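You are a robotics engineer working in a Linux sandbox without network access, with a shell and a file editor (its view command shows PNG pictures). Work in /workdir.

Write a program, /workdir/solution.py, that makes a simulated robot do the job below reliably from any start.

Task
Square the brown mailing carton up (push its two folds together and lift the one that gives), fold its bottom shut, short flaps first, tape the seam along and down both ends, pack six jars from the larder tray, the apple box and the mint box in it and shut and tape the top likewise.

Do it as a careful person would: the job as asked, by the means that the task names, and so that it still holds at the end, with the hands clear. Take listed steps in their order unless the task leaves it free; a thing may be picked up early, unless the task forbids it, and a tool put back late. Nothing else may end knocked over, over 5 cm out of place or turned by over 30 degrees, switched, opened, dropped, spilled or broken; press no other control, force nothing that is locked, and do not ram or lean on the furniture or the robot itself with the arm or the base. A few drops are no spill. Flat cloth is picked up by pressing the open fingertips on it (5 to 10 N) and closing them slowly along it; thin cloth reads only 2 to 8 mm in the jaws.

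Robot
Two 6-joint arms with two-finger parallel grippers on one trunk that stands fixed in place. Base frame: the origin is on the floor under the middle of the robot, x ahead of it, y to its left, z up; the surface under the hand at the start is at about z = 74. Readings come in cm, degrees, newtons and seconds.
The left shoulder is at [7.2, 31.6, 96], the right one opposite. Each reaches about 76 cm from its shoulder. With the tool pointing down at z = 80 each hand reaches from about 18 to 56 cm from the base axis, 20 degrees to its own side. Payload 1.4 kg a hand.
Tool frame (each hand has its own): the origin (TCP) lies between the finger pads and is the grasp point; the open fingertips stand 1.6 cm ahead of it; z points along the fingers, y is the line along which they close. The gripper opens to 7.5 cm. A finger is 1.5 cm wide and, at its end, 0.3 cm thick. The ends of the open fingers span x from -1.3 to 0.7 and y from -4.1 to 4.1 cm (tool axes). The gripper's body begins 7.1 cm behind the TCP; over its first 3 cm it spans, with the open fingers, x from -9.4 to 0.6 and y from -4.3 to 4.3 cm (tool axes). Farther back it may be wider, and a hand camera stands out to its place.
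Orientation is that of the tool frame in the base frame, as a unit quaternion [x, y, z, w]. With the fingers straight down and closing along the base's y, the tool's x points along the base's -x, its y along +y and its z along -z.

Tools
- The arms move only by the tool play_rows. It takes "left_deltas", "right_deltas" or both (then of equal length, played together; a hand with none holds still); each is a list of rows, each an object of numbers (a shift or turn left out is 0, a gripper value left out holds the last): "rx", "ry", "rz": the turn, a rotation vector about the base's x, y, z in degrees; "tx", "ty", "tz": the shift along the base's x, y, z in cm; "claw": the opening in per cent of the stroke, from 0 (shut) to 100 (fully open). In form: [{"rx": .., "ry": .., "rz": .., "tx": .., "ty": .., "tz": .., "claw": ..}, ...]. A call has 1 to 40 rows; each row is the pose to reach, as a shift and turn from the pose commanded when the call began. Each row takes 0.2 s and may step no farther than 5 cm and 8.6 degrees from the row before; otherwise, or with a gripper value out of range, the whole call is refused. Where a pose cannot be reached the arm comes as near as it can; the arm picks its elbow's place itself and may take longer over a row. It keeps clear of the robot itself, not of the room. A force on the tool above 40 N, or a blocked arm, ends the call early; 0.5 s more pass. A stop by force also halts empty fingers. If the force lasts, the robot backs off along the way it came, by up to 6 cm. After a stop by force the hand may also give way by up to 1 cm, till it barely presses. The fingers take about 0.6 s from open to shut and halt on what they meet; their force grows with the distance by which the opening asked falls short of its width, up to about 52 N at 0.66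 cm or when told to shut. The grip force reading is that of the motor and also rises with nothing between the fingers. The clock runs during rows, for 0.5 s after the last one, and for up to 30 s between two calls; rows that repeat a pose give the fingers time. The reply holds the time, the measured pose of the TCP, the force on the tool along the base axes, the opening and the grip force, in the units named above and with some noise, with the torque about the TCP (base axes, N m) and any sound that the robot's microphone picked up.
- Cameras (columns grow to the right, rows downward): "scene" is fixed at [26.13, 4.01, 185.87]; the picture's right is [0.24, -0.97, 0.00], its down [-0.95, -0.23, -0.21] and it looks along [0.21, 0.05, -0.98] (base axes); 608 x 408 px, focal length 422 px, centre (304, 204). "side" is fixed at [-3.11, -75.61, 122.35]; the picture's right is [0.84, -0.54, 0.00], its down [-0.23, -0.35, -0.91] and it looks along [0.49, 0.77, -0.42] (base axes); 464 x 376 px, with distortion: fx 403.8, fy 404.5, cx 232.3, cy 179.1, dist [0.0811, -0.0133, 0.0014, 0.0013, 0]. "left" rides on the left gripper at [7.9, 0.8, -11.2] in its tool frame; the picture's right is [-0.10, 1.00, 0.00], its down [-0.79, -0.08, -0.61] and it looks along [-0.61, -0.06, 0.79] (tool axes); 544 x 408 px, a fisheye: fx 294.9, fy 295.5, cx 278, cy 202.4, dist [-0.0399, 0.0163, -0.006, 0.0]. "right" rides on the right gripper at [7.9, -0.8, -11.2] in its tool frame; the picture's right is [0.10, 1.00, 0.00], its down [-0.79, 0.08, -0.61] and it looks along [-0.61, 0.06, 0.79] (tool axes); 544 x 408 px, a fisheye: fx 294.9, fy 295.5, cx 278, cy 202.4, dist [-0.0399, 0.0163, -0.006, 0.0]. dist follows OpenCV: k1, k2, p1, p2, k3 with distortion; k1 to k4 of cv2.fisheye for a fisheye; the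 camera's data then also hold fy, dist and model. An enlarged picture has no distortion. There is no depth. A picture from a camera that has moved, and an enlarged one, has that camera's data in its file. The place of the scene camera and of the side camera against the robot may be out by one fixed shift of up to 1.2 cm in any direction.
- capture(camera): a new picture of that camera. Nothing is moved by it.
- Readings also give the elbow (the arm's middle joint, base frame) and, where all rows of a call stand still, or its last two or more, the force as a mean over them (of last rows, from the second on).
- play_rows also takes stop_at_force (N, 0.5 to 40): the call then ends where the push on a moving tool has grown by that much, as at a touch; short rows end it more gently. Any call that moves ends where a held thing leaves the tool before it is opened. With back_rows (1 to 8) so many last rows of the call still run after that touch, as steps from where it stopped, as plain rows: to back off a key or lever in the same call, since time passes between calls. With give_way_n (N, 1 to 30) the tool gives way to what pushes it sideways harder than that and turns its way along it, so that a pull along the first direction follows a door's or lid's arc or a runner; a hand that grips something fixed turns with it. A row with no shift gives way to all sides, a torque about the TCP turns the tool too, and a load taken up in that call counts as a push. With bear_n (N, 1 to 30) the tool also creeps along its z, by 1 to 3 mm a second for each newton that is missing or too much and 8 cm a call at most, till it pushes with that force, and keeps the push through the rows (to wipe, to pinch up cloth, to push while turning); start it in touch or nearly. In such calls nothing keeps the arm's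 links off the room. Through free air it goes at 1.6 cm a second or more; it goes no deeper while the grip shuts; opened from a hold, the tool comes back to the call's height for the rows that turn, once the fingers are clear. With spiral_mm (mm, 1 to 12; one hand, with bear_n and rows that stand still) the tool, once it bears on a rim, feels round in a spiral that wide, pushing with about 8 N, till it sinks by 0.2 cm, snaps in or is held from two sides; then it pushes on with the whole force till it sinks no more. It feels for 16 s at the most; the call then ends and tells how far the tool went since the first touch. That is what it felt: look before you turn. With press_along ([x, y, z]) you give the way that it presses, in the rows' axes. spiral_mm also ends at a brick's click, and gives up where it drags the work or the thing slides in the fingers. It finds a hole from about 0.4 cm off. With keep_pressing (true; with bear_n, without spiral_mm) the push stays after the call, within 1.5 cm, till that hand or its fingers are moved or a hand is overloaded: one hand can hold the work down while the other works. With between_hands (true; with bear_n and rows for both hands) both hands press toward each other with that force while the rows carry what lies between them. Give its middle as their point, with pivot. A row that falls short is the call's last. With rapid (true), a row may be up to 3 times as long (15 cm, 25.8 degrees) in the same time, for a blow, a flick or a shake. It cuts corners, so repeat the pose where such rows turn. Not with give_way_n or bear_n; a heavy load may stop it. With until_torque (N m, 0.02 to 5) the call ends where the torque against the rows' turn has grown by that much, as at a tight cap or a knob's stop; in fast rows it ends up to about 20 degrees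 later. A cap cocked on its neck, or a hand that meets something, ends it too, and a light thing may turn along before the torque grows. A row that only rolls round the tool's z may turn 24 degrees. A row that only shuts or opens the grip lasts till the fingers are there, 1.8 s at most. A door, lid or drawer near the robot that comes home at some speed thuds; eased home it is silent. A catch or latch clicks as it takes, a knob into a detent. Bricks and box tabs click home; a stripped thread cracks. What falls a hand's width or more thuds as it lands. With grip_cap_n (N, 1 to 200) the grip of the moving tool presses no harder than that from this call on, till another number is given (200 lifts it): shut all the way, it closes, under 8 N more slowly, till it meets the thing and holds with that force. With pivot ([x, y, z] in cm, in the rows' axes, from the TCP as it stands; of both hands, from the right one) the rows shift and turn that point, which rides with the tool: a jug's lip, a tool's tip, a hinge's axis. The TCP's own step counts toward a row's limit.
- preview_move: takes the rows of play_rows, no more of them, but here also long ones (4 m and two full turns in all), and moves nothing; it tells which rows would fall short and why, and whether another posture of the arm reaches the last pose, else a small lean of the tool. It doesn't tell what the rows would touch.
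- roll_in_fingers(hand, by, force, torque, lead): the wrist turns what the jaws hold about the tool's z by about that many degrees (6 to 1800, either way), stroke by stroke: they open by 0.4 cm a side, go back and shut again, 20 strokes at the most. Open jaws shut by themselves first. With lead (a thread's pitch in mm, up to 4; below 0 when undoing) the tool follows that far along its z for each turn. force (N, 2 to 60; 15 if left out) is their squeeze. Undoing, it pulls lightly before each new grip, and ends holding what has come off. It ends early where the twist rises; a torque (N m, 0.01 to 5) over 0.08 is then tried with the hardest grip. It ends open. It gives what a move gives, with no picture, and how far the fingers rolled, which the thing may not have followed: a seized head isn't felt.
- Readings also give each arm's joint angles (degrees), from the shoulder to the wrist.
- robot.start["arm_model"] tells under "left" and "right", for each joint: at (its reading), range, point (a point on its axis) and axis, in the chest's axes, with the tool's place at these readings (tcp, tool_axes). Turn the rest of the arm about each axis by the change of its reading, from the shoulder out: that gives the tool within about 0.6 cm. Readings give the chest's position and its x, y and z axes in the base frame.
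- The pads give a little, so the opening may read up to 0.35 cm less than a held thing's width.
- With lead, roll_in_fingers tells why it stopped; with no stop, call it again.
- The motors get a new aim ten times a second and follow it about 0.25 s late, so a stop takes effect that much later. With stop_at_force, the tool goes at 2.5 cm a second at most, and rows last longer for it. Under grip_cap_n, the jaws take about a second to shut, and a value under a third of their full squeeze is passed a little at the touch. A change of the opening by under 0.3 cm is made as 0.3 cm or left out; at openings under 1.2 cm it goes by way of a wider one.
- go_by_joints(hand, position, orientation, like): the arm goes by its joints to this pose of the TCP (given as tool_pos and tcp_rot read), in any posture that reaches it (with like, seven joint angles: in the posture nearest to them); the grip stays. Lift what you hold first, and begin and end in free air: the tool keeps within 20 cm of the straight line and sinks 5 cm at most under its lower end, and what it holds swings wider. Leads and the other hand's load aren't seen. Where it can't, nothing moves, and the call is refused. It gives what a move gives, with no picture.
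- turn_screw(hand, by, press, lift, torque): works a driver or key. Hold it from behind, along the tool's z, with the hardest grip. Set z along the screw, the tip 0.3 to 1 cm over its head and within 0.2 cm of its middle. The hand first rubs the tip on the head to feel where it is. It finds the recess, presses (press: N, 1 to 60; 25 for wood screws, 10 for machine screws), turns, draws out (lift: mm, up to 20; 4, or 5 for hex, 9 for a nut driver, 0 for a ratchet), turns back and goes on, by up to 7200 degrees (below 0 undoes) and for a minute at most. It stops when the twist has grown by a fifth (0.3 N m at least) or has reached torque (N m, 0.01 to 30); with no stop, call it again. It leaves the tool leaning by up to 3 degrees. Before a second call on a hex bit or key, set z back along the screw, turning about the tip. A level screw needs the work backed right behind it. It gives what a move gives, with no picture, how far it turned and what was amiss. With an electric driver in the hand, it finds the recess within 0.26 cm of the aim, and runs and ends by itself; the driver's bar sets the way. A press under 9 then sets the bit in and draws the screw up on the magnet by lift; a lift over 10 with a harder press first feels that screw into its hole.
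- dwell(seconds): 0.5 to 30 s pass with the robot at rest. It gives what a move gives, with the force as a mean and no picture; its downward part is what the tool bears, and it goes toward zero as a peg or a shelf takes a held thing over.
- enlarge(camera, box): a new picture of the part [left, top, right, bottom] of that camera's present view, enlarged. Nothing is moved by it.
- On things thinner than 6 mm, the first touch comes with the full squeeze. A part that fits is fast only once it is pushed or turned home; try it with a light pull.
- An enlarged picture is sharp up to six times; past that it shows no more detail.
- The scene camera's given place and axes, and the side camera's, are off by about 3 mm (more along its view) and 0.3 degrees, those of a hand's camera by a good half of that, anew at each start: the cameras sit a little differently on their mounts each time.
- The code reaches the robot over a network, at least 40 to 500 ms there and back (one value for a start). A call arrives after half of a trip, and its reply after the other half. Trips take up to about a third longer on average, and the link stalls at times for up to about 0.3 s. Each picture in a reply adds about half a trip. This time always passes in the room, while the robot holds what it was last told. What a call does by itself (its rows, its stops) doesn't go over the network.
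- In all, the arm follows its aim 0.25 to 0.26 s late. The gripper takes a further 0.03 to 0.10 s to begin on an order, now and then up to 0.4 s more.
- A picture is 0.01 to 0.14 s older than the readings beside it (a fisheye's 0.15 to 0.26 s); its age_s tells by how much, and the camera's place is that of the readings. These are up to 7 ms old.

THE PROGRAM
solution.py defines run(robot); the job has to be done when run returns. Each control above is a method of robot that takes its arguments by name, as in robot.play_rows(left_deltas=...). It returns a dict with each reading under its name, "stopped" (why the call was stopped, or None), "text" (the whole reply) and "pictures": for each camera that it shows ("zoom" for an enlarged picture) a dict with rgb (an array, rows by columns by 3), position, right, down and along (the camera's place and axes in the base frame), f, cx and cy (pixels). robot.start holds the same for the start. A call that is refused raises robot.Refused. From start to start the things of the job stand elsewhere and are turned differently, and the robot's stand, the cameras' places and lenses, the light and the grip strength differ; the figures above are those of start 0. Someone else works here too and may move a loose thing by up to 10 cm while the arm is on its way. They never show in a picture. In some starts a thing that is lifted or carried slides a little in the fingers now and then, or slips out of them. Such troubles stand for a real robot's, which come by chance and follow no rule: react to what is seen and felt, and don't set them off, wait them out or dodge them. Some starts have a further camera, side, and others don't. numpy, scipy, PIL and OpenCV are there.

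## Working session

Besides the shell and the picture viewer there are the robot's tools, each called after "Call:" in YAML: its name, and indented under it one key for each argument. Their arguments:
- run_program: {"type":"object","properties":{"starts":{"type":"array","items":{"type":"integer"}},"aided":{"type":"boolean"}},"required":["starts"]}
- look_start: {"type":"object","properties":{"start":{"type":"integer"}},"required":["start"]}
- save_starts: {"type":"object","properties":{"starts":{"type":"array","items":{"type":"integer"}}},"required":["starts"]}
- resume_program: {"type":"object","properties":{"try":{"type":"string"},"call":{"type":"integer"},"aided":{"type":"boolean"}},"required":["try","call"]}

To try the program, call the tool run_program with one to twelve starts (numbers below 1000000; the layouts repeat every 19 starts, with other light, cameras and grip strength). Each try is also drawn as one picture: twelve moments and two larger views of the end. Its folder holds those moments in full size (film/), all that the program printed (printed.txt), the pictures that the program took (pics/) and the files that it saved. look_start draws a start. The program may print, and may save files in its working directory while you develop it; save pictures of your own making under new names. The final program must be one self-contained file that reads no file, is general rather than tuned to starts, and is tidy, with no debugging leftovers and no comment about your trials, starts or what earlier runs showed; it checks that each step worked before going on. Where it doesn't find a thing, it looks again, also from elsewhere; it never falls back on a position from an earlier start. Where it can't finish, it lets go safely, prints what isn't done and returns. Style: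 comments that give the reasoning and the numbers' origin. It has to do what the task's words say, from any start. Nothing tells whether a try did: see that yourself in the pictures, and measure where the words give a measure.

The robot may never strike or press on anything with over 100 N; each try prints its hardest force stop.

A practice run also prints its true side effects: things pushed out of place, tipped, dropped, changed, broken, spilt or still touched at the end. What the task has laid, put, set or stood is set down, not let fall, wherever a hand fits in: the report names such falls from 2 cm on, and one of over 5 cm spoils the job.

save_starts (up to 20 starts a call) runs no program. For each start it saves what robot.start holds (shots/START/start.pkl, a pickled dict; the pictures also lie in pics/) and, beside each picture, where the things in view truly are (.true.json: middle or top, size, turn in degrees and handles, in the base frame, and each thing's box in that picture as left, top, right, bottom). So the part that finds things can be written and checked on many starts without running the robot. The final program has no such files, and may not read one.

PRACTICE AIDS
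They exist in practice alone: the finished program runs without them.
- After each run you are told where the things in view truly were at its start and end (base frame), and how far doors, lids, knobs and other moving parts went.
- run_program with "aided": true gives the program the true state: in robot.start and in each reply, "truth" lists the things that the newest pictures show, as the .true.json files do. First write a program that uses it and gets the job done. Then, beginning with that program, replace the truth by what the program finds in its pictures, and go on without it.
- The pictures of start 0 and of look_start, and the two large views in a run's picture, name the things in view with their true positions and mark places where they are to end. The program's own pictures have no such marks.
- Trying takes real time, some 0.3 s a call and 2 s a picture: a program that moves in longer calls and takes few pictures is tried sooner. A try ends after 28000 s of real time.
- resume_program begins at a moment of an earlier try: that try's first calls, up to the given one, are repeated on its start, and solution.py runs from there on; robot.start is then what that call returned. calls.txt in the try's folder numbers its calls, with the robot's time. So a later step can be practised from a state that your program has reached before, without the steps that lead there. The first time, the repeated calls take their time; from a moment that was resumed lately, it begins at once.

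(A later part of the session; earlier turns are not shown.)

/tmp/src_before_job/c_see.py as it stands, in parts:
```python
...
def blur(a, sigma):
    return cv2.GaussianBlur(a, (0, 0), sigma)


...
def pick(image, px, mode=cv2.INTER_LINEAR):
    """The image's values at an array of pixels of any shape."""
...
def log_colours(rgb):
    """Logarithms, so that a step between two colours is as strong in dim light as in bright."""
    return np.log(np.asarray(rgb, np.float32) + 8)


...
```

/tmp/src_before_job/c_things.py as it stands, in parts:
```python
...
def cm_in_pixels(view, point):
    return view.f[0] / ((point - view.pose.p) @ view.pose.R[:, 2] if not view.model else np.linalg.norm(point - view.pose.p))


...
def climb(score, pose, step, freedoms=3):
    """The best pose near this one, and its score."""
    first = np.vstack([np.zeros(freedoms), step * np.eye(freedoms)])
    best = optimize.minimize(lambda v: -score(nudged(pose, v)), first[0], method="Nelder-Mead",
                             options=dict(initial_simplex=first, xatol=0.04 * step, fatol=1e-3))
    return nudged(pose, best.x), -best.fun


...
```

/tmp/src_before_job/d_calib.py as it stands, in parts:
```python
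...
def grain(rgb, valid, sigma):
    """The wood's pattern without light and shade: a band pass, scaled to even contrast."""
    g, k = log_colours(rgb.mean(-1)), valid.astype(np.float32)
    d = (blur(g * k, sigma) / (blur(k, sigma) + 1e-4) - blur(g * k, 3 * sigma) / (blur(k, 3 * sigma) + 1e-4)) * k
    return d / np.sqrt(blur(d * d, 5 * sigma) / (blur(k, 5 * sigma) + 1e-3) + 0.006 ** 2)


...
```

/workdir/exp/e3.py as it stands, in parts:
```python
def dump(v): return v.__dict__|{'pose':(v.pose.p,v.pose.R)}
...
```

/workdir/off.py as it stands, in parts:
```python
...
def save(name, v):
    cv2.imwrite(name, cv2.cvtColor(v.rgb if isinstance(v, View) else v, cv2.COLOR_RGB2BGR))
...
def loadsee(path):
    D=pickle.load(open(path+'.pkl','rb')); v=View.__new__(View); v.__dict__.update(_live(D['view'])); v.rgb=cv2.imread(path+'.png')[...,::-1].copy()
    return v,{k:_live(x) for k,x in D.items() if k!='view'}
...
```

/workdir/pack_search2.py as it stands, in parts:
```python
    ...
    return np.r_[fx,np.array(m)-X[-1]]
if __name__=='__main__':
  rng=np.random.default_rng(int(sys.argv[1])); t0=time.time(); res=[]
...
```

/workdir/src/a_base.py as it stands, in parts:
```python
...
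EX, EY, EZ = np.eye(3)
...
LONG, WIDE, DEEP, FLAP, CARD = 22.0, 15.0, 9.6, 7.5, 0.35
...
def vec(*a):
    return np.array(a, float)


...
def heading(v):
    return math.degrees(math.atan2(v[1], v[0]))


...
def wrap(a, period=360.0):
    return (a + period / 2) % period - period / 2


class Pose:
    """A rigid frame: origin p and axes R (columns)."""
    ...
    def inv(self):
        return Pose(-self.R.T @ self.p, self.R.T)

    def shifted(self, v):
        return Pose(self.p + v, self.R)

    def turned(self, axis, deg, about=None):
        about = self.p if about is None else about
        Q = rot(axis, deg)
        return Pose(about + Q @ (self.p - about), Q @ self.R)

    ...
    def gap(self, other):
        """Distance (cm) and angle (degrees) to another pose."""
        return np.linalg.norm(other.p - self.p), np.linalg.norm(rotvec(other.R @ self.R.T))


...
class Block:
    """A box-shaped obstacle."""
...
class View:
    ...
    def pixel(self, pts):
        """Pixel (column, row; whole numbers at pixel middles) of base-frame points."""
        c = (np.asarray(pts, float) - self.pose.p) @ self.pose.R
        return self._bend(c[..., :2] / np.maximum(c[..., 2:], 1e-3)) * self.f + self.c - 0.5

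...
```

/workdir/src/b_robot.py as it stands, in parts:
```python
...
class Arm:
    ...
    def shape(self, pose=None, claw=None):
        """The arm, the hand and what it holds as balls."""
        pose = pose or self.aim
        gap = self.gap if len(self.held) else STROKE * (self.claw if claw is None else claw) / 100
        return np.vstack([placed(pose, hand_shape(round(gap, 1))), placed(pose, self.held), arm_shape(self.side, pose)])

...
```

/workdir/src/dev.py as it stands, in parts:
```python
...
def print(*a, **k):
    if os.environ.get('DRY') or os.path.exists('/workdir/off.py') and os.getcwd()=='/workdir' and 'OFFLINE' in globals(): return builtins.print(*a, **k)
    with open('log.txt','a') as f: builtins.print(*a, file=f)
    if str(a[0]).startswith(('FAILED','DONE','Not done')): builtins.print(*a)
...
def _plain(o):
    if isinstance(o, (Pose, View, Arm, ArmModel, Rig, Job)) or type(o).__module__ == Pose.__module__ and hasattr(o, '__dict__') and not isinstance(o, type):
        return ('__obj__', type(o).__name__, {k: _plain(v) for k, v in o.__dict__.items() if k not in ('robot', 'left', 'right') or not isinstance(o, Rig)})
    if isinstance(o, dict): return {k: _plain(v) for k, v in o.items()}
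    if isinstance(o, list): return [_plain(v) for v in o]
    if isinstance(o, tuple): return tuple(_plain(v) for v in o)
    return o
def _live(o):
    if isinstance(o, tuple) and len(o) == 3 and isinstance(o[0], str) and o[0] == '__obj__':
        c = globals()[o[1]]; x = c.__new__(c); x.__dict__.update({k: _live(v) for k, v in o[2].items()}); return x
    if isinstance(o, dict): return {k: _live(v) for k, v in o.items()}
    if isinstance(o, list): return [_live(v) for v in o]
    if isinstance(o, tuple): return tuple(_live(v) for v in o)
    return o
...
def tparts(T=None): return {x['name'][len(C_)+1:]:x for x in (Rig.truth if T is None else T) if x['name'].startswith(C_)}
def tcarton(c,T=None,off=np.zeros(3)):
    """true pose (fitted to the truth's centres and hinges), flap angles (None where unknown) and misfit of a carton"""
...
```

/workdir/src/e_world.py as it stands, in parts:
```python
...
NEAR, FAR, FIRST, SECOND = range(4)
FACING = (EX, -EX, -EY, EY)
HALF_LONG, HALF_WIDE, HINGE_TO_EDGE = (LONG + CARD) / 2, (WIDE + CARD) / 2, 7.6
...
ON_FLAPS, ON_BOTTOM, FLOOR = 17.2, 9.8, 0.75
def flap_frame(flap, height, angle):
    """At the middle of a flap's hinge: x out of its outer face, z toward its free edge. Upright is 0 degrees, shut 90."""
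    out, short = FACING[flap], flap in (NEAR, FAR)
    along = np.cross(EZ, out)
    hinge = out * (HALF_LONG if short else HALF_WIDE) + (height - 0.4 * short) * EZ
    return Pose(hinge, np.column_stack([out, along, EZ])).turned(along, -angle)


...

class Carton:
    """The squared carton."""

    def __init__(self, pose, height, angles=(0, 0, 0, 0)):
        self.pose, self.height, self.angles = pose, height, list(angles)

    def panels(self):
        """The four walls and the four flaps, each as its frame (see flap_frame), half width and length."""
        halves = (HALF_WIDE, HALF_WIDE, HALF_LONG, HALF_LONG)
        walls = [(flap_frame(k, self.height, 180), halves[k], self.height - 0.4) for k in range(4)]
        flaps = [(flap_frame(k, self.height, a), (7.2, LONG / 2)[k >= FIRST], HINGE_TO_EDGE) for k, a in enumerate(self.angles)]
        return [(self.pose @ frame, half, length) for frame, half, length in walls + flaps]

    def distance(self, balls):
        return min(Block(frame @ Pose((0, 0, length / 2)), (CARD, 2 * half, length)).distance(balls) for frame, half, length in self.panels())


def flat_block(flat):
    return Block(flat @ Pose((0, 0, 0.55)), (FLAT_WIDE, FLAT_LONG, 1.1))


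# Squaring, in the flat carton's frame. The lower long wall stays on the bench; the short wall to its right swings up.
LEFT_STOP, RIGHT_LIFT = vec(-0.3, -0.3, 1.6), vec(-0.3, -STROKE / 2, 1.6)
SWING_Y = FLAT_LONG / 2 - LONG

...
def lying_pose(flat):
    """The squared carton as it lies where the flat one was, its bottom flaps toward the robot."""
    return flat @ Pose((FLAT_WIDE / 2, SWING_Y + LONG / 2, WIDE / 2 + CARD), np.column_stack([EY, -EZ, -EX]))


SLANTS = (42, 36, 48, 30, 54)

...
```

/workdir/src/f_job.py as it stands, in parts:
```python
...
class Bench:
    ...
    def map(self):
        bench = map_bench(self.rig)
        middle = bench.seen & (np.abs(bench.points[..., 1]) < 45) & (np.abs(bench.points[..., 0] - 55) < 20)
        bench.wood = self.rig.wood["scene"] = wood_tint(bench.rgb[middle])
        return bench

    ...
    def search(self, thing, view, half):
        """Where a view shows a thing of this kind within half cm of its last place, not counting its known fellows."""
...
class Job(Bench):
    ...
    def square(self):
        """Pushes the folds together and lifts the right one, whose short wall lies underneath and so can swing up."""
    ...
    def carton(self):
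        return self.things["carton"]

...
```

View /workdir/v.png

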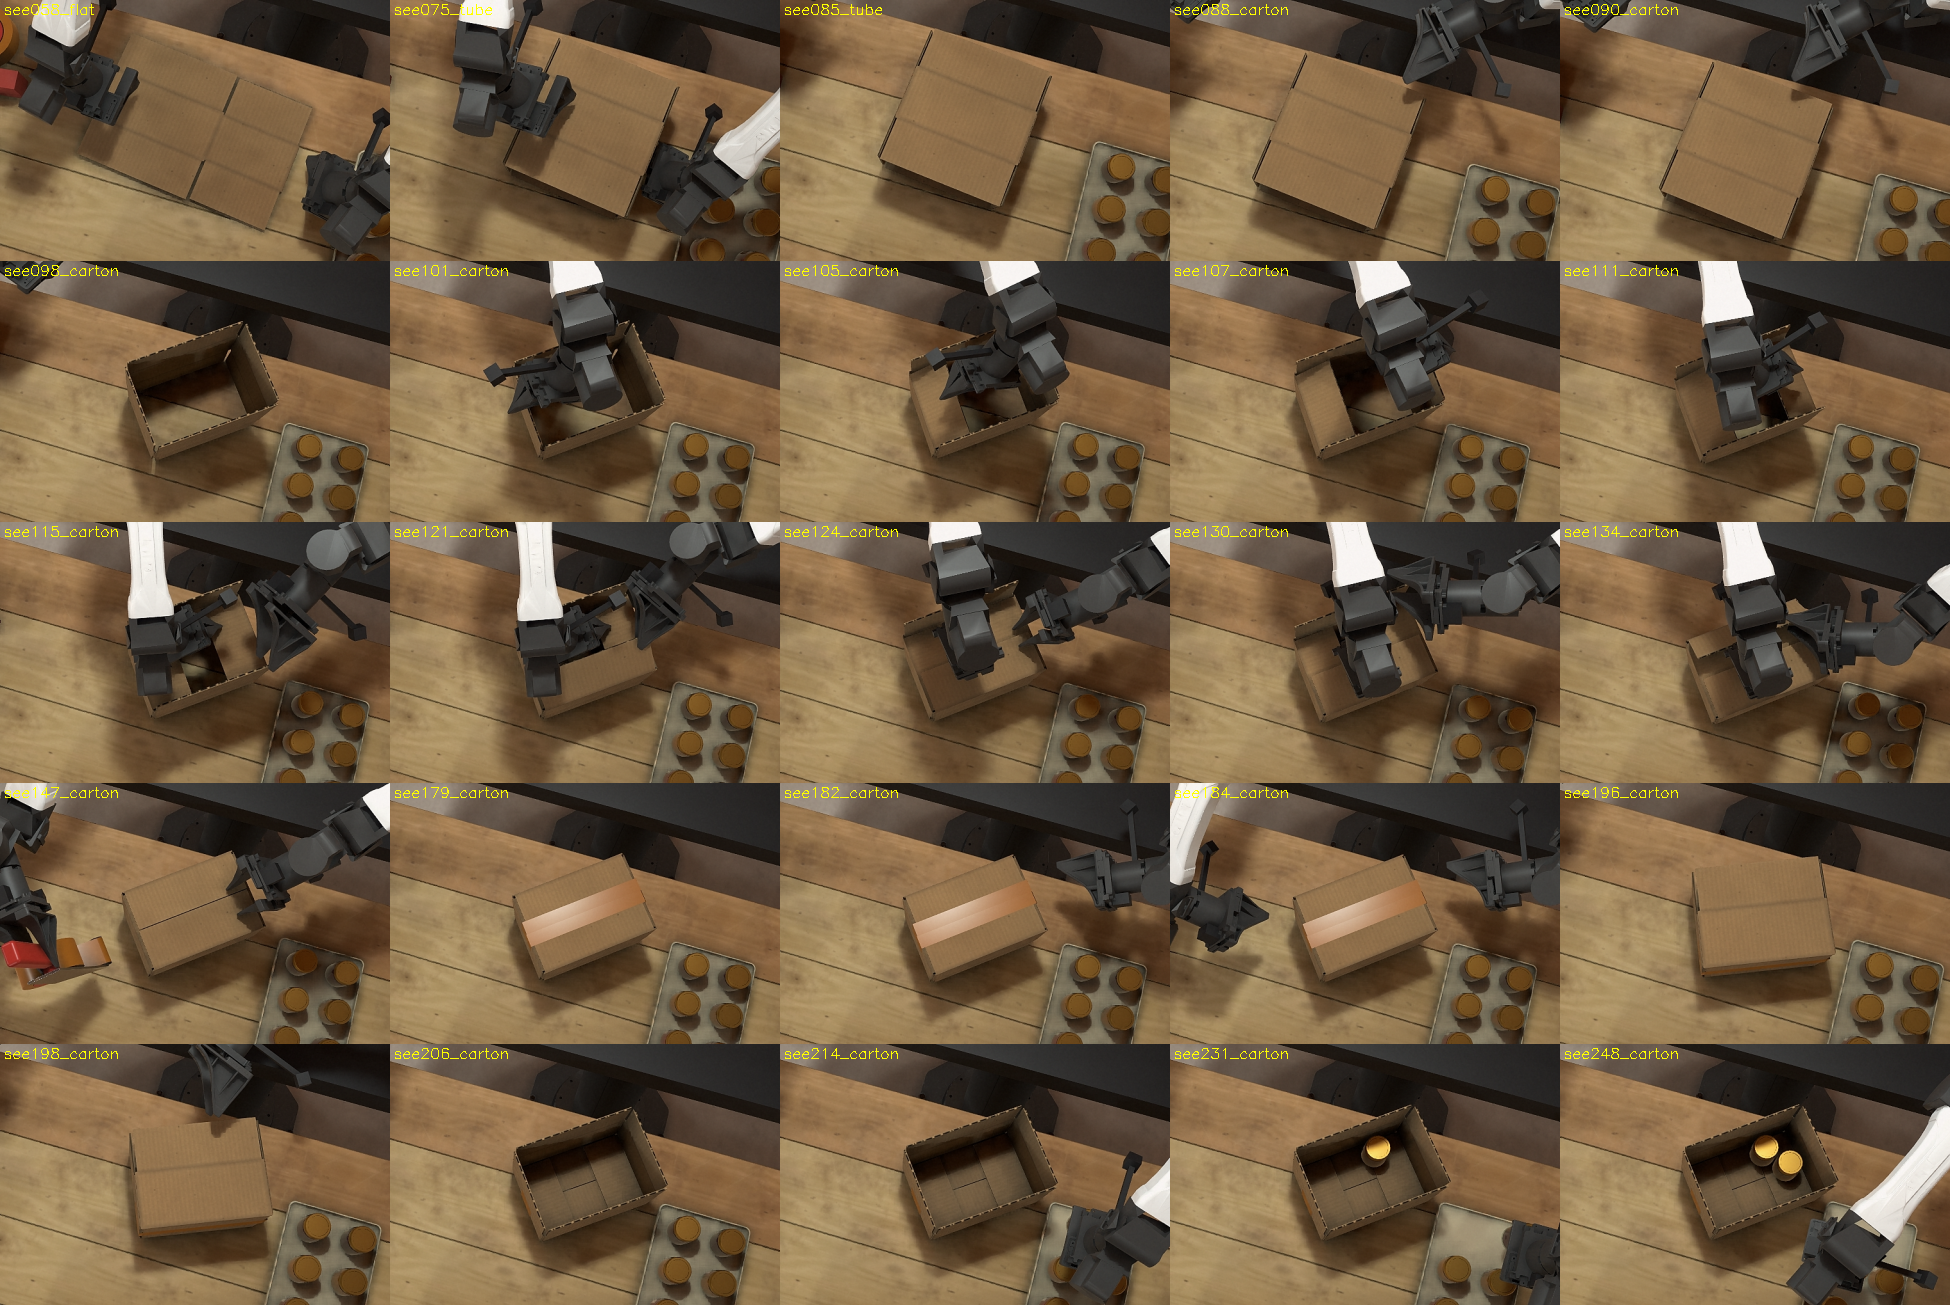

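```bash
cd /workdir && cat > k.py <<'EOF'
import glob,re,numpy as np
for f in sorted(glob.glob('runs/05[5-9]*/log.txt')+glob.glob('runs/05[5-9]*/printed.txt')):
    for l in open(f):
        m=re.search(r"(carton moved|flat moved|tube moved|search \w+ ?\w* \w+ \('moved', array\() ?\[(.*?)\]\)?\)? ?(-?[\d.]+)?",l)
        if m:
            v=np.array(m[2].replace(',',' ').split(),float)
            if np.linalg.norm(v)>2.5 or (m[3] and abs(float(m[3]))>9): print(f.split('/')[1],l[:125].strip())
EOF
python3 k.py
```

```text
055_start19 [89] 177s tube moved [ 0.32 -2.81] 2.0 theta 91.1
055_start19 [191] 421s carton moved [ 2.73 -1.14] -7.0 at [39.7  1.9] 111 flaps [34, 1, None, None] th 88.1 F [-1. -1. -0.] [1. 0. 0.]
055_start19 [213] 462s carton moved [7.3  0.14] -6.0 at [37.   8.7] 105 flaps [76, None, 0, None] th 88.1 F [-2.  1. -3.] [ 1. -0. -0.]
055_start28 [97] 153s tube moved [-0.05 -3.22] 1.0 theta 92.0
055_start28 [205] 374s carton moved [ -4.49 -14.54] 5.0 at [56.7  3.9] 127 flaps [2, None, None, None] th 87.5 F [-0. -1. -0.] [ 1. -1.
055_start28 [227] 413s carton moved [5.74 0.37] -6.0 at [53.   8.3] 121 flaps [20, None, -1, None] th 87.5 F [-0. -0. -2.] [ 0. -0.  1.]
055_start28 [351] 660s search mint box fisheye ('moved', array([ 5.86, -3.54])) ('err', array([ 5.78, -4.2 ,  0.  ]), 87.8)
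055_start28 [356] 668s search mint box scene ('moved', array([-5.86,  3.55])) ('err', array([-0.08, -0.66,  0.  ]), 0.8)
058_start2 [118] 205s carton moved [-2.7  0.   0. ] 2.3 at [55.8 -6.9] 82 flaps [0, 0, 0, 0] skew 2 fit 0.8 F [ 0. -0.  1.] [0. 1. 0.]
058_start2 [203] 410s carton moved [  8.1 -18.7   0. ] 18.8 at [52.4 11.2] 147 flaps [90, None, 90, None] skew 0 fit 1.4 F [ 0. -0.  0.]
058_start2 [220] 448s carton moved [  9.2   0.  -13.2] 9.7 at [56.1 10.8] 125 flaps [-1, None, None, None] skew 0 fit 18.3 F [ 0.  1. -1
058_start2 [222] 456s carton moved [-0.2  0.   2.6] 1.2 at [54.   9.1] 126 flaps [None, None, 2, None] skew 0 fit 18.3 F [-0.  0.  1.] [
058_start24 [99] 179s tube moved [ 0.09 -2.94] 1.0 theta 92.1
058_start25 [87] 170s tube moved [ 0.08 -2.83] 1.0 theta 92.0
058_start25 [174] 372s carton moved [  4.2 -16.4   0. ] 21.4 at [53.1  8.2] 148 flaps [90, None, None, None] skew -1 fit 1.5 F [-0.  0.
058_start25 [191] 412s carton moved [  5.2   0.  -12. ] 15.7 at [56.7  6.6] 131 flaps [1, None, None, None] skew -1 fit 10.1 F [-1.  0. -
058_start28 [98] 149s tube moved [ 0.09 -2.81] 2.0 theta 91.4
058_start28 [185] 332s carton moved [  9.5 -15.9   0. ] 12.3 at [52.7 10.3] 142 flaps [90, None, 90, None] skew -2 fit 1.4 F [-0.  0. -0.
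058_start28 [202] 365s carton moved [ 10.3   0.  -12.9] 7.1 at [55.3 11.6] 122 flaps [1, None, None, None] skew -3 fit 18.3 F [ 0.  0. -0
058_start39 [82] 127s tube moved [ 0.59 -1.44] -10.91 theta 90.7
058_start39 [95] 164s carton moved [-0.5  0.   2.1] 11.2 at [ 58.9 -14.8] 78 flaps [0, None, 0, 1] skew 2 fit 0.7 F [-1.  1.  0.] [ 1. -0
058_start39 [182] 353s carton moved [  2.6 -14.5   0. ] 24.3 at [53.2  3.8] 152 flaps [90, None, None, None] skew 2 fit 0.7 F [0. 1. 1.]
059_start41 [114] 203s carton moved [-2.6  0.  -0.1] 1.4 at [56.2 -4.2] 100 flaps [0, 0, 0, 0] skew 2 fit 0.7 F [-1.  1.  0.] [-0.  0.  0
059_start41 [551] 1131s search gun scene ('moved', array([ 1.94, -1.66])) ('err', array([ 0.91, -2.2 , -3.4 ]), 1.2)
059_start42 [177] 333s carton moved [2.9 2.1 0. ] -2.5 at [38.9 -5.1] 132 flaps [None, 87, None, None] skew -0 fit 0.0 F [ 0. -1.  0.] [-
059_start42 [189] 351s search gun scene ('moved', array([42.05, 28.66]))
059_start43 [99] 156s tube moved [ 0.21 -3.16] 1.0 theta 92.0
059_start44 [88] 173s carton moved [-3.2  0.   0.3] 1.0 at [ 54.7 -13.8] 85 flaps [0, 0, 0, 0] skew 2 fit 0.6 F [-1.  0.  1.] [-0. -0.  0
059_start46 [94] 156s tube moved [ 0.13 -2.84] 1.0 theta 92.0
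059_start47 [95] 178s tube moved [ 0.29 -2.76] 2.0 theta 91.8
059_start47 [404] 748s search mint box fisheye ('moved', array([-2.48,  0.58])) ('err', array([ 1.07, -0.16,  0.  ]), -0.1)
059_start51 [102] 195s carton moved [-3.   0.   0.1] 1.1 at [58.5  6.4] 105 flaps [0, 0, 0, 0] skew 2 fit 0.6 F [-1.  2.  0.] [-0. -1.  0
059_start52 [97] 168s tube moved [ 0.35 -3.22] 1.0 theta 92.0
059_start57 [109] 221s tube moved [ 0.32 -2.84] 2.0 theta 91.6
059_start58 [89] 159s tube moved [ 0.75 -0.28] -10.91 theta 90.9
059_start58 [102] 199s carton moved [-0.5  0.   0.9] 10.8 at [ 60.3 -15.5] 78 flaps [0, None, 0, 1] skew 2 fit 0.7 F [-2.  1.  3.] [ 0.
059_start58 [161] 338s search gun fisheye ('moved', array([ 1.37, -8.15])) ('err', array([ 0.1 , -0.18,  0.  ]), 3.1)
059_start58 [163] 341s search gun fisheye ('moved', array([6.94, 7.14])) ('err', array([7.04, 6.96, 0.  ]), -76.0)
```

```bash
cd /workdir && cat > k.py <<'EOF'
exec(open('/workdir/off.py').read())
outs=[]
for p in ('059_start44/see088_carton','059_start44/see124_carton','059_start44/see147_carton','059_start52/see097_tube'):
    p=glob.glob('runs/'+p+'.pkl') or glob.glob('runs/'+p[:12]+'see*tube.pkl')
    v,D=loadsee(p[0][:-4]); c=blur(log_colours(v.rgb),0.8)
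    L=c.mean(-1,keepdims=True); c=L+2.0*(c-L)
    gy,gx=np.gradient(c,axis=(0,1)); xx,yy,xy=(blur((a*b).mean(-1),1.2) for a,b in ((gx,gx),(gy,gy),(gx,gy)))
    d=np.sqrt((xx-yy)**2+4*xy**2); s=xx+yy; e=np.sqrt((s+d)/2)-np.sqrt(np.maximum(s-d,0)/2); e=e/(e+0.015)
    outs.append(np.vstack([v.rgb,np.repeat((255*e).astype(np.uint8)[...,None],3,-1)])); print(v.rgb.shape,cm_in_pixels(v,vec(42,0,85)))
save('v.png',np.hstack([cv2.resize(o,(500,672)) for o in outs]))
EOF
python3 k.py
```

```text
(408, 608, 3) 8.849121706192182
(408, 608, 3) 8.097973177504324
(408, 608, 3) 8.094272938446748
(408, 608, 3) 8.64398866555834
```

View /workdir/v.png

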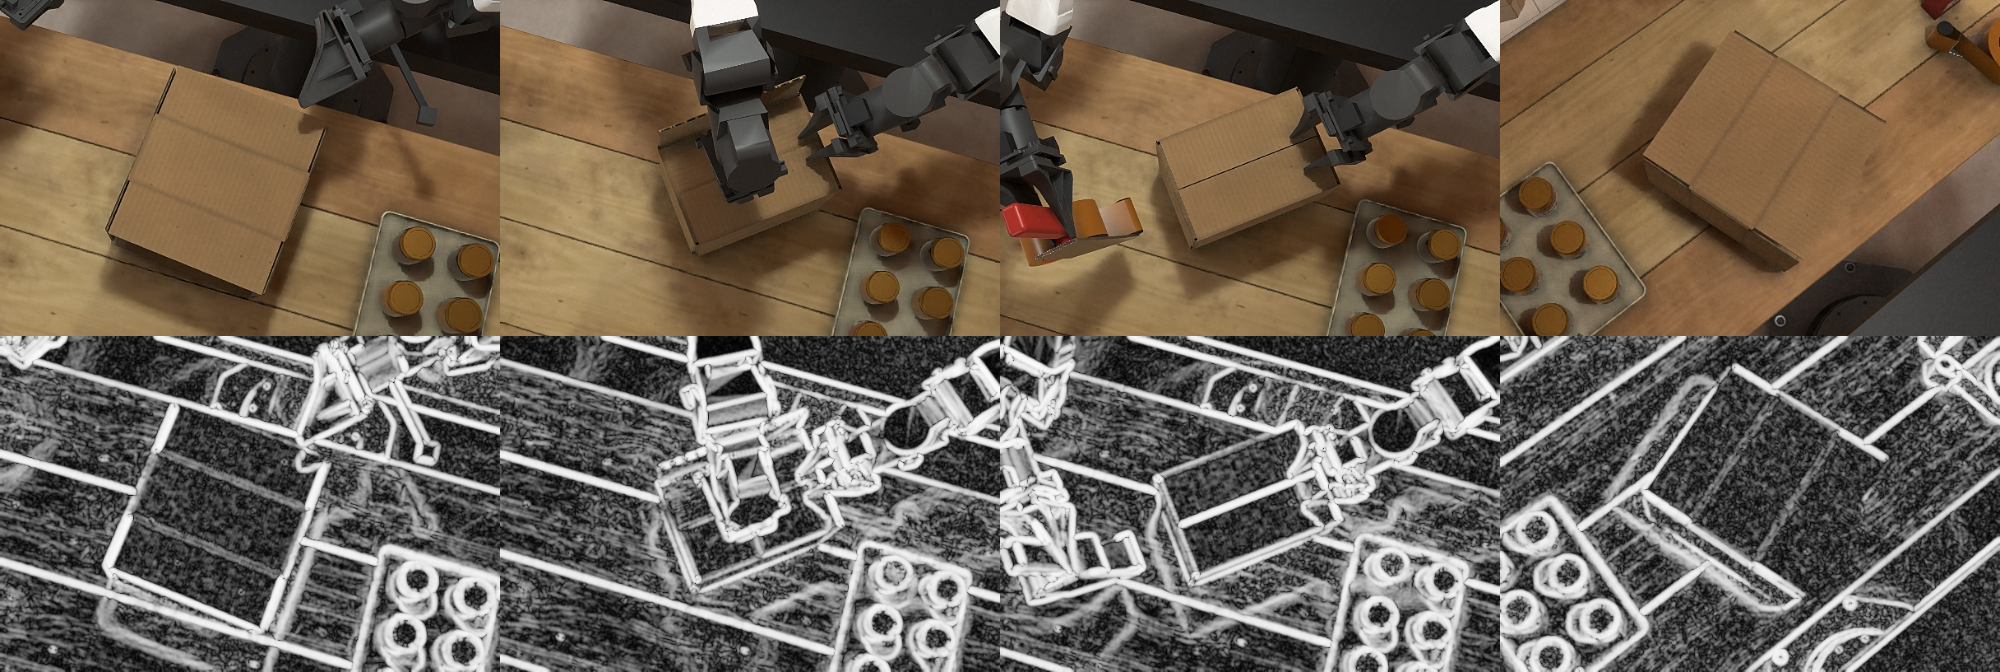

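```bash
cd /workdir && cat > k.py <<'EOF'
exec(open('/workdir/off.py').read())
for p in ('059_start44/see098_carton','059_start44/see206_carton','059_start44/see085_tube'):
    v,D=loadsee('runs/'+p); c=D['things']['carton'] if 'carton' in p else Carton(lying_pose(D['guess'][0]),ON_FLAPS)
    P=tcarton(c,D['truth'],D['off'])[0]; print(p,D['off'])
    for k,x in tparts(D['truth']).items():
        print('  %-18s'%k,'c',P.inv()(x['centre']+D['off']) if 'centre' in x else None,'size',x.get('size'),'piv',P.inv()(x['pivot']+D['off']) if 'pivot' in x else '',x.get('now',''))
EOF
python3 k.py
```

```text
059_start44/see098_carton [ 0.16 -0.3   0.  ]
                     c [ 0.05  7.69 12.4 ] size [22.0, 9.6, 0.4] piv  
  inside             c None size [20.8, 13.8] piv  
  front bottom flap  c [ 0.05  7.69 21.  ] size None piv [ 0.05  7.69 17.2 ] 0.1
  right bottom flap  c [-11.2   -0.01  20.6 ] size None piv [-11.2   -0.01  16.8 ] -0.0
  right wall         c [-11.2   -0.01  12.4 ] size None piv [-10.93   7.53  12.4 ] 89.8
  front top flap     c [-0.01  7.61  3.8 ] size None piv [0.05 7.69 7.6 ] 1.4
  right top flap     c [-11.2   -0.01   4.2 ] size None piv [-11.2   -0.01   8.  ] -0.0
059_start44/see206_carton [ 0.16 -0.3   0.  ]
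                     c [ 0.04 -7.7   5.  ] size [22.0, 9.6, 0.4] piv  
  inside             c None size [20.8, 13.8] piv  
  back top flap      c [-0.02  7.66 13.6 ] size None piv [-0.02  7.66  9.8 ] 1.1
  right top flap     c [-11.18   0.    13.2 ] size None piv [-11.18   0.     9.4 ] 0.0
  left top flap      c [11.2  -0.04 13.2 ] size None piv [11.2  -0.04  9.4 ] 0.6
  back wall          c [-0.02  7.66  5.  ] size None piv [-11.02   7.6    5.  ] 90.6
  right wall         c [-11.12   0.08   5.  ] size None piv [-11.    -7.48   5.  ] 89.4
059_start44/see085_tube [ 0.16 -0.3   0.  ]
  inside             c None size [20.8, 13.8] piv  
  right bottom flap  c [-11.22  -0.05  20.63] size None piv [-11.15  -0.05  16.82] -0.0
  right wall         c [-11.22  -0.05  12.39] size None piv [-11.22   7.55  12.39] 91.9
  back bottom flap   c [ 0.29 -7.65 21.05] size None piv [ 0.26 -7.65 17.23] 0.0
  right top flap     c [-11.22  -0.05   4.15] size None piv [-11.19  -0.05   7.97] -0.0
  back wall          c [ 0.23 -7.65 12.4 ] size None piv [-10.72  -7.45  12.44] 88.1
  back top flap      c [ 0.27 -7.65  3.77] size None piv [ 0.3  -7.65  7.59] 0.2
```

```bash
cd /workdir && python3 - <<'EOF'
s=open('src/e_world.py').read()
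a=s.index('class Carton:'); b=s.index('def flat_block')
s=s[:a]+'''class Carton:
    """The opened carton; skew is the angle by which its walls are out of square."""

    def __init__(self, pose, height, angles=(0, 0, 0, 0), skew=0.0):
        self.pose, self.height, self.angles, self.skew = pose, height, list(angles), skew

    def changed(self, pose=None, skew=None, flap=None, angle=None):
        angles = [angle if k == flap else a for k, a in enumerate(self.angles)]
        return Carton(pose or self.pose, self.height, angles, self.skew if skew is None else skew)

    def panels(self):
        """The four walls and the four flaps, each as its frame (see flap_frame), half width and length."""
        along, across = HALF_WIDE * math.sin(math.radians(self.skew)), HALF_WIDE * (1 - math.cos(math.radians(self.skew)))
        sheared = [Pose(across * EY).turned(EZ, self.skew, HALF_LONG * FACING[k] + across * EY) for k in (NEAR, FAR)]
        sheared += [Pose((along, 2 * across, 0)), Pose((-along, 0, 0))]
        walls = [(k, 180, (HALF_WIDE, HALF_LONG)[k >= FIRST], self.height - 0.4 * (k < FIRST)) for k in range(4)]
        flaps = [(k, a, (7.2, LONG / 2)[k >= FIRST], HINGE_TO_EDGE) for k, a in enumerate(self.angles)]
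        return [(self.pose @ sheared[k] @ flap_frame(k, self.height, a), half, length) for k, a, half, length in walls + flaps]

    def distance(self, balls):
        return min(Block(frame @ Pose((0, 0, length / 2)), (CARD, 2 * half, length)).distance(balls) for frame, half, length in self.panels())


'''+s[b:]
s=s.replace('''SLANTS = (42''','''def tube(flat, angle):
    """The carton that lay flat there, with its short walls raised to this angle."""
    return Carton(lying_pose(flat).shifted(-HALF_WIDE * math.cos(math.radians(angle)) * flat.R[:, 1]), ON_FLAPS, skew=angle - 90)


SLANTS = (42''')
open('src/e_world.py','w').write(s)
EOF
cat > src/e_xfit.py <<'EOF'


# ----------------------------------------------------------- seeing the carton

def silhouette(view, balls, grow=0.0):
    """The pixels that these balls cover."""
    mask = np.zeros(view.rgb.shape[:2], np.uint8)
    for ball in balls:
        if (ball[:3] - view.pose.p) @ view.pose.R[:, 2] > 1:
            middle = np.clip(view.pixel(ball[:3]), -4000, 4000).round().astype(int)
            cv2.circle(mask, tuple(map(int, middle)), int((ball[3] + grow) * cm_in_pixels(view, ball[:3])), 1, -1)
    return mask > 0


class EdgeMap:
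    """The straight edges of a picture, as vectors at twice their direction, so that an edge's two senses are one."""

    def __init__(self, view, hidden):
        self.view = view
        c = blur(log_colours(view.rgb), 0.8)
        # Card and wood differ more in tint than in brightness.
        gy, gx = np.gradient(2 * c - c.mean(-1, keepdims=True), axis=(0, 1))
        xx, yy, xy = (blur((a * b).mean(-1), 1.0) for a, b in ((gx, gx), (gy, gy), (gx, gy)))
        size = np.sqrt(xx + yy) + 1e-6
        shown = (~hidden).astype(np.float32)
        field = np.dstack([yy - xx, -2 * xy]) * (shown / (size * (size + 0.015)))[..., None]
        # Taking off the wider neighbourhood leaves nothing of the wood's grain.
        self.fine, self.coarse = (np.dstack([(blur(field, a) - blur(field, b)) * gain * shown[..., None], shown])
                                  for a, b, gain in ((1.0, 6.0, 1.6), (2.5, 10.0, 2.0)))

    def score(self, points, ways, weights, shifts=np.zeros(3), coarse=False):
        """The length of edge (cm) found at these points, less a fifth of what is in view; one for each shift."""
        step = self.view.pixel(points + 0.1 * ways) - self.view.pixel(points)
        length = np.linalg.norm(step, axis=1) + 1e-9
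        u, v = step.T / length
        weights = weights * length / (0.1 * cm_in_pixels(self.view, points[0]))
        wanted = np.column_stack([u * u - v * v, 2 * u * v, np.full(len(u), -0.2)]) * weights[:, None]
        found = pick(self.coarse if coarse else self.fine, self.view.pixel(points + shifts[..., None, :]))
        return (found * wanted).sum((-1, -2))


def carton_edges(carton, eye):
    """Points along the carton's edges that it does not itself hide from the eye, their directions and weights (cm)."""
    panels, lines = carton.panels(), []
    for k, (frame, half, length) in enumerate(panels):
        def line(a, b, weight=1.0):
            lines.append((frame(a), frame(b), weight, k))

        if k < 4:
            # A wall's frame is that of a flap folded down inside, so its x points inward.
            line((-0.1, -half, length), (-0.1, half, length))
            line((-0.1, half + 0.1, 0), (-0.1, half + 0.1, length))
            if carton.height == ON_FLAPS:
                line((-0.2, -half, DEEP - 0.8 * (k < FIRST)), (-0.2, half, DEEP - 0.8 * (k < FIRST)), 0.3)
        else:
            line((0.1, -half, 0), (0.1, half, 0), np.interp(abs(carton.angles[k - 4]), [10, 40], [0.3, 1]))
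            line((0, -half, length), (0, half, length))
            for s in (-1, 1):
                line((0, s * half, 0), (0, s * half, length))
    rows = []
    for a, b, weight, k in lines:
        size = np.linalg.norm(b - a)
        n = math.ceil(size / 0.8)
        rows.append(np.column_stack([a + np.outer((np.arange(n) + 0.5) / n, b - a), np.tile([*(b - a) / size, weight * size / n, k], (n, 1))]))
    rows = np.vstack(rows)
    shown = np.ones(len(rows), bool)
    for k, (frame, half, length) in enumerate(panels):
        p, e = frame.inv()(rows[:, :3]), frame.inv()(eye)
        t = p[:, 0] / (p[:, 0] - e[0] + 1e-9)
        hit = p + t[:, None] * (e - p)
        shown &= (rows[:, 7] == k) | (np.abs(p[:, 0]) < 0.25) | (t < 0) | (np.abs(hit[:, 1]) > half + 0.1) | (np.abs(hit[:, 2] - length / 2) > length / 2 + 0.1)
    return rows[shown, :3], rows[shown, 3:6], rows[shown, 6]


def fit_carton(edges, guess, reach, turn, flaps=(), skews=()):
    """The carton within reach cm and turn degrees of the guess that the edges bear out best, and its score."""
    eye, middle = edges.view.pose.p, guess.pose(0, 0, guess.height - DEEP / 2)

    def doubt(c):
        shift = np.linalg.norm(c.pose(0, 0, guess.height - DEEP / 2) - middle)
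        return (3 * (shift / reach + c.pose.gap(guess.pose)[1] / turn) + 0.05 * abs(c.skew - guess.skew)
                + 0.03 * np.minimum(np.abs(np.subtract(c.angles, guess.angles)), 60).sum())

    def score(c):
        return edges.score(*carton_edges(c, eye)) - doubt(c)

    def slide(c, coarse):
        points, ways, weights = carton_edges(c, eye)

        def moved_score(pose):
            move = pose @ Pose(-middle)
            return edges.score(move(points), ways @ move.R.T, weights, coarse=coarse) - doubt(c.changed(move @ c.pose))

        return c.changed(climb(moved_score, Pose(middle), 0.3 if coarse else 0.15)[0] @ Pose(-middle) @ c.pose)

    def bend(c):
        for flap in flaps:
            c = max((c.changed(flap=flap, angle=a) for a in [c.angles[flap], *range(-24, 109, 4)]), key=score)
        return max([c] + [c.changed(skew=s) for s in skews], key=score)

    span = np.arange(-reach, reach + 0.01, 0.5)
    shifts = np.stack(np.meshgrid(span, span, [0.0]), -1).reshape(-1, 3)
    trials = []
    for yaw in np.arange(-turn, turn + 0.01, 2.5):
        pose = guess.pose.turned(EZ, yaw, middle)
        scores = edges.score(*(a[::2] for a in carton_edges(guess.changed(pose), eye)), shifts, True)
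        trials += [(scores[k], pose.shifted(shifts[k])) for k in np.argsort(-scores)[:8]]
    starts = [guess.pose]
    for _, pose in sorted(trials, key=lambda t: -t[0]):
        if len(starts) < 4 and all(pose.gap(p)[0] > 1.1 or pose.gap(p)[1] > 4 for p in starts[1:]):
            starts.append(pose)
    fits = sorted((slide(slide(guess.changed(pose), True), False) for pose in starts), key=score)
    found = max((slide(bend(c), False) for c in fits[-2:]), key=score)
    return found, score(found)
EOF
cat > ev.py <<'EOF'
"""ev.py pattern [every] : carton fits on the logged looks"""
exec(open('/workdir/off.py').read())
from multiprocessing import Pool
def hidden_by(v,arms): return silhouette(v,np.vstack([a.shape(a.at) for a in arms.values()]),0.5)
def ttube(c,T,off):
    """truth for any state: fits pose and skew to the hinge middles and wall middles"""
    P=tparts(T); up=c.height==ON_BOTTOM; which,other=('top','bottom') if up else ('bottom','top'); names=['left','right']+(['front','back'] if up else ['back','front'])
    ang=[P[n+' '+which+' flap']['now'] if n+' '+which+' flap' in P else None for n in names]
    th=[x['now'] if 'right' in k or 'left' in k and abs(x['now']-90)>20 else 180-x['now'] if 'back' in k else x['now'] for k,x in P.items() if 'wall' in k]
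    pts=[];dirs=[]
    for k,n in enumerate(names):
        for key,f,z in ((n+' '+which+' flap','pivot',0),(n+' '+other+' flap','pivot',DEEP-.8*(k<2)),(n+' wall' if n!='front' else '','centre',DEEP/2-.4*(k<2))):
            if key in P:
                pts.append((k,z,np.array(P[key][f])+off))
                if f=='pivot' and abs(P[key]['axis'][2])<.5: dirs.append((k,heading(P[key]['axis'])))
    if not pts: return None,ang,0
    def make(v): return c.changed(c.pose.shifted(vec(v[0],v[1],0)).turned(EZ,v[2]),skew=c.skew+v[3])
    def res(v):
        W=make(v).panels(); return np.r_[np.ravel([W[k][0](0,0,z)-p for k,z,p in pts]),[wrap(heading(W[k][0].R[:,1])-d,180)/5 for k,d in dirs],v[2]*.002,v[3]*.002]
    r=optimize.least_squares(res,np.zeros(4)); t=make(r.x); t.angles=[a if b is None else b for a,b in zip(c.angles,ang)]
    return t,ang,float(np.abs(r.fun).max())
def case(p):
    v,D=loadsee(p); g=D['guess']; kind=D['kind']
    g=tube(g,2) if kind=='flat' else tube(*g) if kind=='tube' else Carton(g.pose,g.height,g.angles)
    return v,D,g
def one(p):
    v,D,g=case(p); t,ang,bad=ttube(g,D['truth'],D['off']); t0=time.process_time()
    lying=abs(g.pose.R[2,2])<.5; kind=D['kind']
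    E=EdgeMap(v,hidden_by(v,D['arms']))
    c,s=fit_carton(E,g,4,12.5,() if lying else range(4),() if kind=='flat' else range(-40,41,2) if kind=='tube' else range(-6,7,2))
    return p,kind,g,t,ang,bad,c,s,time.process_time()-t0
def draw(v,c,img,col):
    for p in v.pixel(carton_edges(c,v.pose.p)[0]): cv2.circle(img,tuple(int(round(x*4)) for x in p),3,col,-1,cv2.LINE_AA,shift=2)
def ref(c): return c.panels()[2][0](0,0,4.8) if abs(c.pose.R[2,2])<.5 else c.pose.p
def err(t,c):
    return np.r_[(t.pose.R.T@(ref(c)-ref(t)))[[0,1] if abs(c.pose.R[2,2])>.5 else [0,2]],wrap(heading(c.pose.R[:,0])-heading(t.pose.R[:,0]))]
if __name__=='__main__':
    files=sorted(f[:-4] for f in glob.glob('runs/%s.pkl'%sys.argv[1]))[::int(sys.argv[2]) if len(sys.argv)>2 else 1]
    with Pool(2) as P: R=P.map(one,files,4)
    pickle.dump(_plain(R),open('ev.pkl','wb')); E={}
    for p,kind,g,t,ang,bad,c,s,cpu in R:
        if t is None or bad>0.6: continue
        e=err(t,c); da=[0 if b is None else a-b for a,b in zip(c.angles,ang)]
        key=kind if kind!='carton' else 'lying' if abs(g.pose.R[2,2])<.5 else ('up' if g.height==ON_BOTTOM else 'st')+str(sum(a>40 for a in t.angles))
        E.setdefault(key,[]).append([*e,s])
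        if np.abs(e[:2]).max()>.55 or abs(e[2])>2.2 or np.abs(da).max()>18: print(p[5:],key,'e',e.round(1),'prior',err(t,g).round(1),'s %.0f'%s,'A',np.round(c.angles).astype(int),[a if a is None else round(a) for a in ang],'sk',c.skew,round(t.skew))
    for k,e in sorted(E.items()): e=np.array(e); print(k,len(e),'med',np.median(e,0),'mad',1.5*np.median(np.abs(e-np.median(e,0)),0),'min s %.0f'%e[:,3].min())
    print('cpu',np.mean([r[-1] for r in R]))
EOF
cat > evshow.py <<'EOF'
exec(open('/workdir/ev.py').read().split("if __name__")[0])
R={r[0]:r for r in _live(pickle.load(open('ev.pkl','rb')))}; outs=[]
for w in sys.argv[1:]:
    p,kind,g,t,ang,bad,c,s,cpu=next(r for k,r in R.items() if w in k); v,D,_=case(p); img=v.rgb.copy()
    img[hidden_by(v,D['arms'])]//=2
    if t: draw(v,t,img,(0,255,0))
    draw(v,c,img,(255,0,255)); m=v.pixel(g.pose(0,0,g.height-4)).astype(int); x=np.clip(m[0]-204,0,200); outs.append(img[:,x:x+408])
while len(outs)%4 and len(outs)>4: outs.append(outs[0]*0)
save('v.png',np.vstack([np.hstack(outs[k:k+4]) for k in range(0,len(outs),4)]))
EOF
export OMP_NUM_THREADS=1 OPENBLAS_NUM_THREADS=1; time python3 ev.py '059_start4[46]/see*'
```

```text
059_start44/see058_flat flat e [-0.6  0.2 -0.5] prior [-0.3 -0.  -0.2] s 18 A [0 0 0 0] [0, 0, 0, None] sk -88 -87
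059_start44/see105_carton st1 e [-0.2  0.4 -0.2] prior [-1.   0.1 -0.1] s 31 A [ 4 56  0 92] [0, 58, -1, 0] sk 0.0 -2
059_start44/see121_carton st3 e [-0.3  0.2  0.2] prior [-0.2 -0.3 -1.1] s 27 A [12 89 48  0] [97, 91, 51, 0] sk -2 -1
059_start44/see124_carton st3 e [-0.4  0.1 -0.3] prior [-0.1 -0.  -1.8] s 37 A [12 90 90 92] [90, 90, 90, 0] sk 0.0 0
059_start44/see130_carton st3 e [-0.3  0.4 -1.2] prior [ 0.   0.4 -0.1] s 26 A [16 92 90  0] [90, 90, 90, 0] sk 0.0 0
059_start44/see134_carton st4 e [-0.2  0.3  0.2] prior [-0.   1.1 -0.4] s 20 A [90 90 68 40] [90, 90, 90, 40] sk -2 0
059_start44/see147_carton st4 e [-0.4  0.3 -0.6] prior [-0.  -0.9 -0.4] s 49 A [12 -8 90 90] [90, None, 90, 90] sk 0.0 -1
059_start44/see182_carton st4 e [-0.3  0.2  0.1] prior [ 0.1  0.  -0.2] s 50 A [12 90 36 52] [90, None, 90, 90] sk -2 0
059_start44/see184_carton st4 e [-0.3  0.2  0.2] prior [ 0.   0.  -0.4] s 54 A [12 90 36 52] [90, 90, None, None] sk -2 0
059_start44/see394_carton up3 e [-0.3  0.1 -0. ] prior [ 0.  -0.   0.4] s 30 A [16 90 92 92] [90, 90, 90, 1] sk 0.0 1
059_start44/see400_carton up3 e [-0.4  0.1  0. ] prior [ 0.  -0.   0.2] s 24 A [16 90 92 92] [90, 90, 90, 1] sk 0.0 1
059_start44/see417_carton up4 e [ 0.2  0.2 -0. ] prior [-0.  -0.   0.3] s 50 A [ 20 108  90  90] [90, None, 90, 90] sk 0.0 1
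059_start44/see449_carton up4 e [-0.1  0.2 -0.1] prior [ 0.  -0.   0.2] s 43 A [16 90 36 52] [90, None, None, None] sk 2 1
059_start46/see058_flat flat e [-0.9 -0.2 -0.1] prior [-0.2 -0.1  0.3] s 26 A [0 0 0 0] [0, 0, 0, 0] sk -88 -87
059_start46/see065_flat flat e [-0.9 -0.3 -0.3] prior [-0.1  0.7 -0. ] s 26 A [0 0 0 0] [0, 0, 0, 0] sk -88 -87
059_start46/see097_carton lying e [-0.6 -0.2  0.2] prior [-0.1  0.   0.2] s 35 A [0 0 0 0] [0, 0, 0, 1] sk 0.0 2
059_start46/see105_carton st0 e [-0.4  0.4 -0. ] prior [ 0.1  0.3 -0. ] s 27 A [ 0 28  0  1] [None, 0, None, 1] sk 0.0 0
059_start46/see118_carton st2 e [-0.4  0.   0.1] prior [ 1.7  0.1 -0.6] s 47 A [56 58 96  4] [57, 58, -1, 1] sk 0.0 1
059_start46/see140_carton st4 e [-0.6  0.2  1.4] prior [-0.   1.1 -0.1] s 23 A [92 90 76 48] [90, 90, 90, 46] sk 0.0 0
059_start46/see152_carton st4 e [-0.5  0.1 -0.3] prior [ 0.  -0.6 -0. ] s 56 A [40 28 92 92] [90, None, 90, 90] sk 0.0 0
059_start46/see183_carton st4 e [-0.3 -2.3  0. ] prior [ 0.  -0.6 -0.2] s 35 A [104  24  92  88] [None, 90, None, None] sk 0.0 0
059_start46/see186_carton st4 e [-0.3 -2.3 -0.1] prior [ 0.   0.  -0.2] s 35 A [90 24 92 88] [90, None, 90, 90] sk 0.0 0
059_start46/see188_carton st4 e [-0.4  0.1 -0.2] prior [ 0. -0. -0.] s 56 A [-16  24  48  44] [90, 90, None, None] sk 0.0 0
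059_start46/see210_carton up0 e [-0.6  0.4 -0.2] prior [-0.1  0.4 -0.1] s 27 A [1 0 0 8] [1, 0, None, 1] sk 0.0 0
059_start46/see218_carton up0 e [-0.5 -0.3 -0.6] prior [ 0.   0.  -0.1] s 24 A [ 1  4 20  1] [1, None, 0, None] sk 0.0 0
059_start46/see361_carton up2 e [-0.3  0.1  0.6] prior [ 0.5 -0.1 -0.4] s 33 A [52 55 92  0] [52, 55, -1, 1] sk 0.0 0
059_start46/see365_carton up2 e [-0.3  0.1 -0. ] prior [ 0.  -0.   0.2] s 22 A [52 88  8  0] [100, None, None, 1] sk 0.0 0
059_start46/see370_carton up3 e [-0.2  0.3 -1.5] prior [0.1 0.2 0.9] s 29 A [56 95 48  1] [101, None, 52, 1] sk 0.0 0
059_start46/see426_carton up4 e [-0.3 -2.3 -0.4] prior [-0.   0.  -0.3] s 34 A [-20  20  92  84] [90, None, None, None] sk 0.0 -1
flat 4 med [-0.74 -0.26 -0.22 25.88] mad [0.24 0.09 0.25 2.7 ] min s 18
lying 7 med [-0.4   0.05  0.16 31.  ] mad [0.04 0.05 0.07 5.72] min s 21
st0 4 med [-0.34  0.31 -0.22 27.94] mad [0.16 0.03 0.23 0.7 ] min s 27
st1 4 med [-0.34  0.36 -0.13 27.73] mad [0.28 0.06 0.07 6.62] min s 22
st2 4 med [-0.2   0.29  0.29 33.91] mad [0.2  0.07 0.55 9.15] min s 26
st3 6 med [-0.39  0.17 -0.35 30.19] mad [0.08 0.13 0.18 7.81] min s 10
st4 10 med [-0.3   0.15  0.07 49.14] mad [0.1  0.06 0.21 9.72] min s 20
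tube 4 med [-0.34 -0.09 -0.08 31.98] mad [0.11 0.22 0.77 7.73] min s 24
up0 20 med [-0.15  0.28 -0.17 26.61] mad [0.37 0.22 0.46 3.65] min s 17
up1 4 med [-0.27  0.27  0.18 31.3 ] mad [0.2  0.06 0.13 7.58] min s 14
up2 4 med [-0.22  0.23  0.08 25.8 ] mad [0.13 0.14 0.1  5.25] min s 22
up3 6 med [-0.3   0.13  0.03 29.19] mad [0.12 0.11 0.12 2.95] min s 13
up4 6 med [-0.28  0.16 -0.2  38.08] mad [ 0.18  0.09  0.19 15.88] min s 13
cpu 0.7449265853132531
real	0m33.377s
user	1m3.039s
sys	0m0.800s
```

```bash
cd /workdir && python3 evshow.py 46/see058 46/see097 46/see105 46/see210 46/see140 46/see152 46/see183 46/see370
```

```text
(no output)
```

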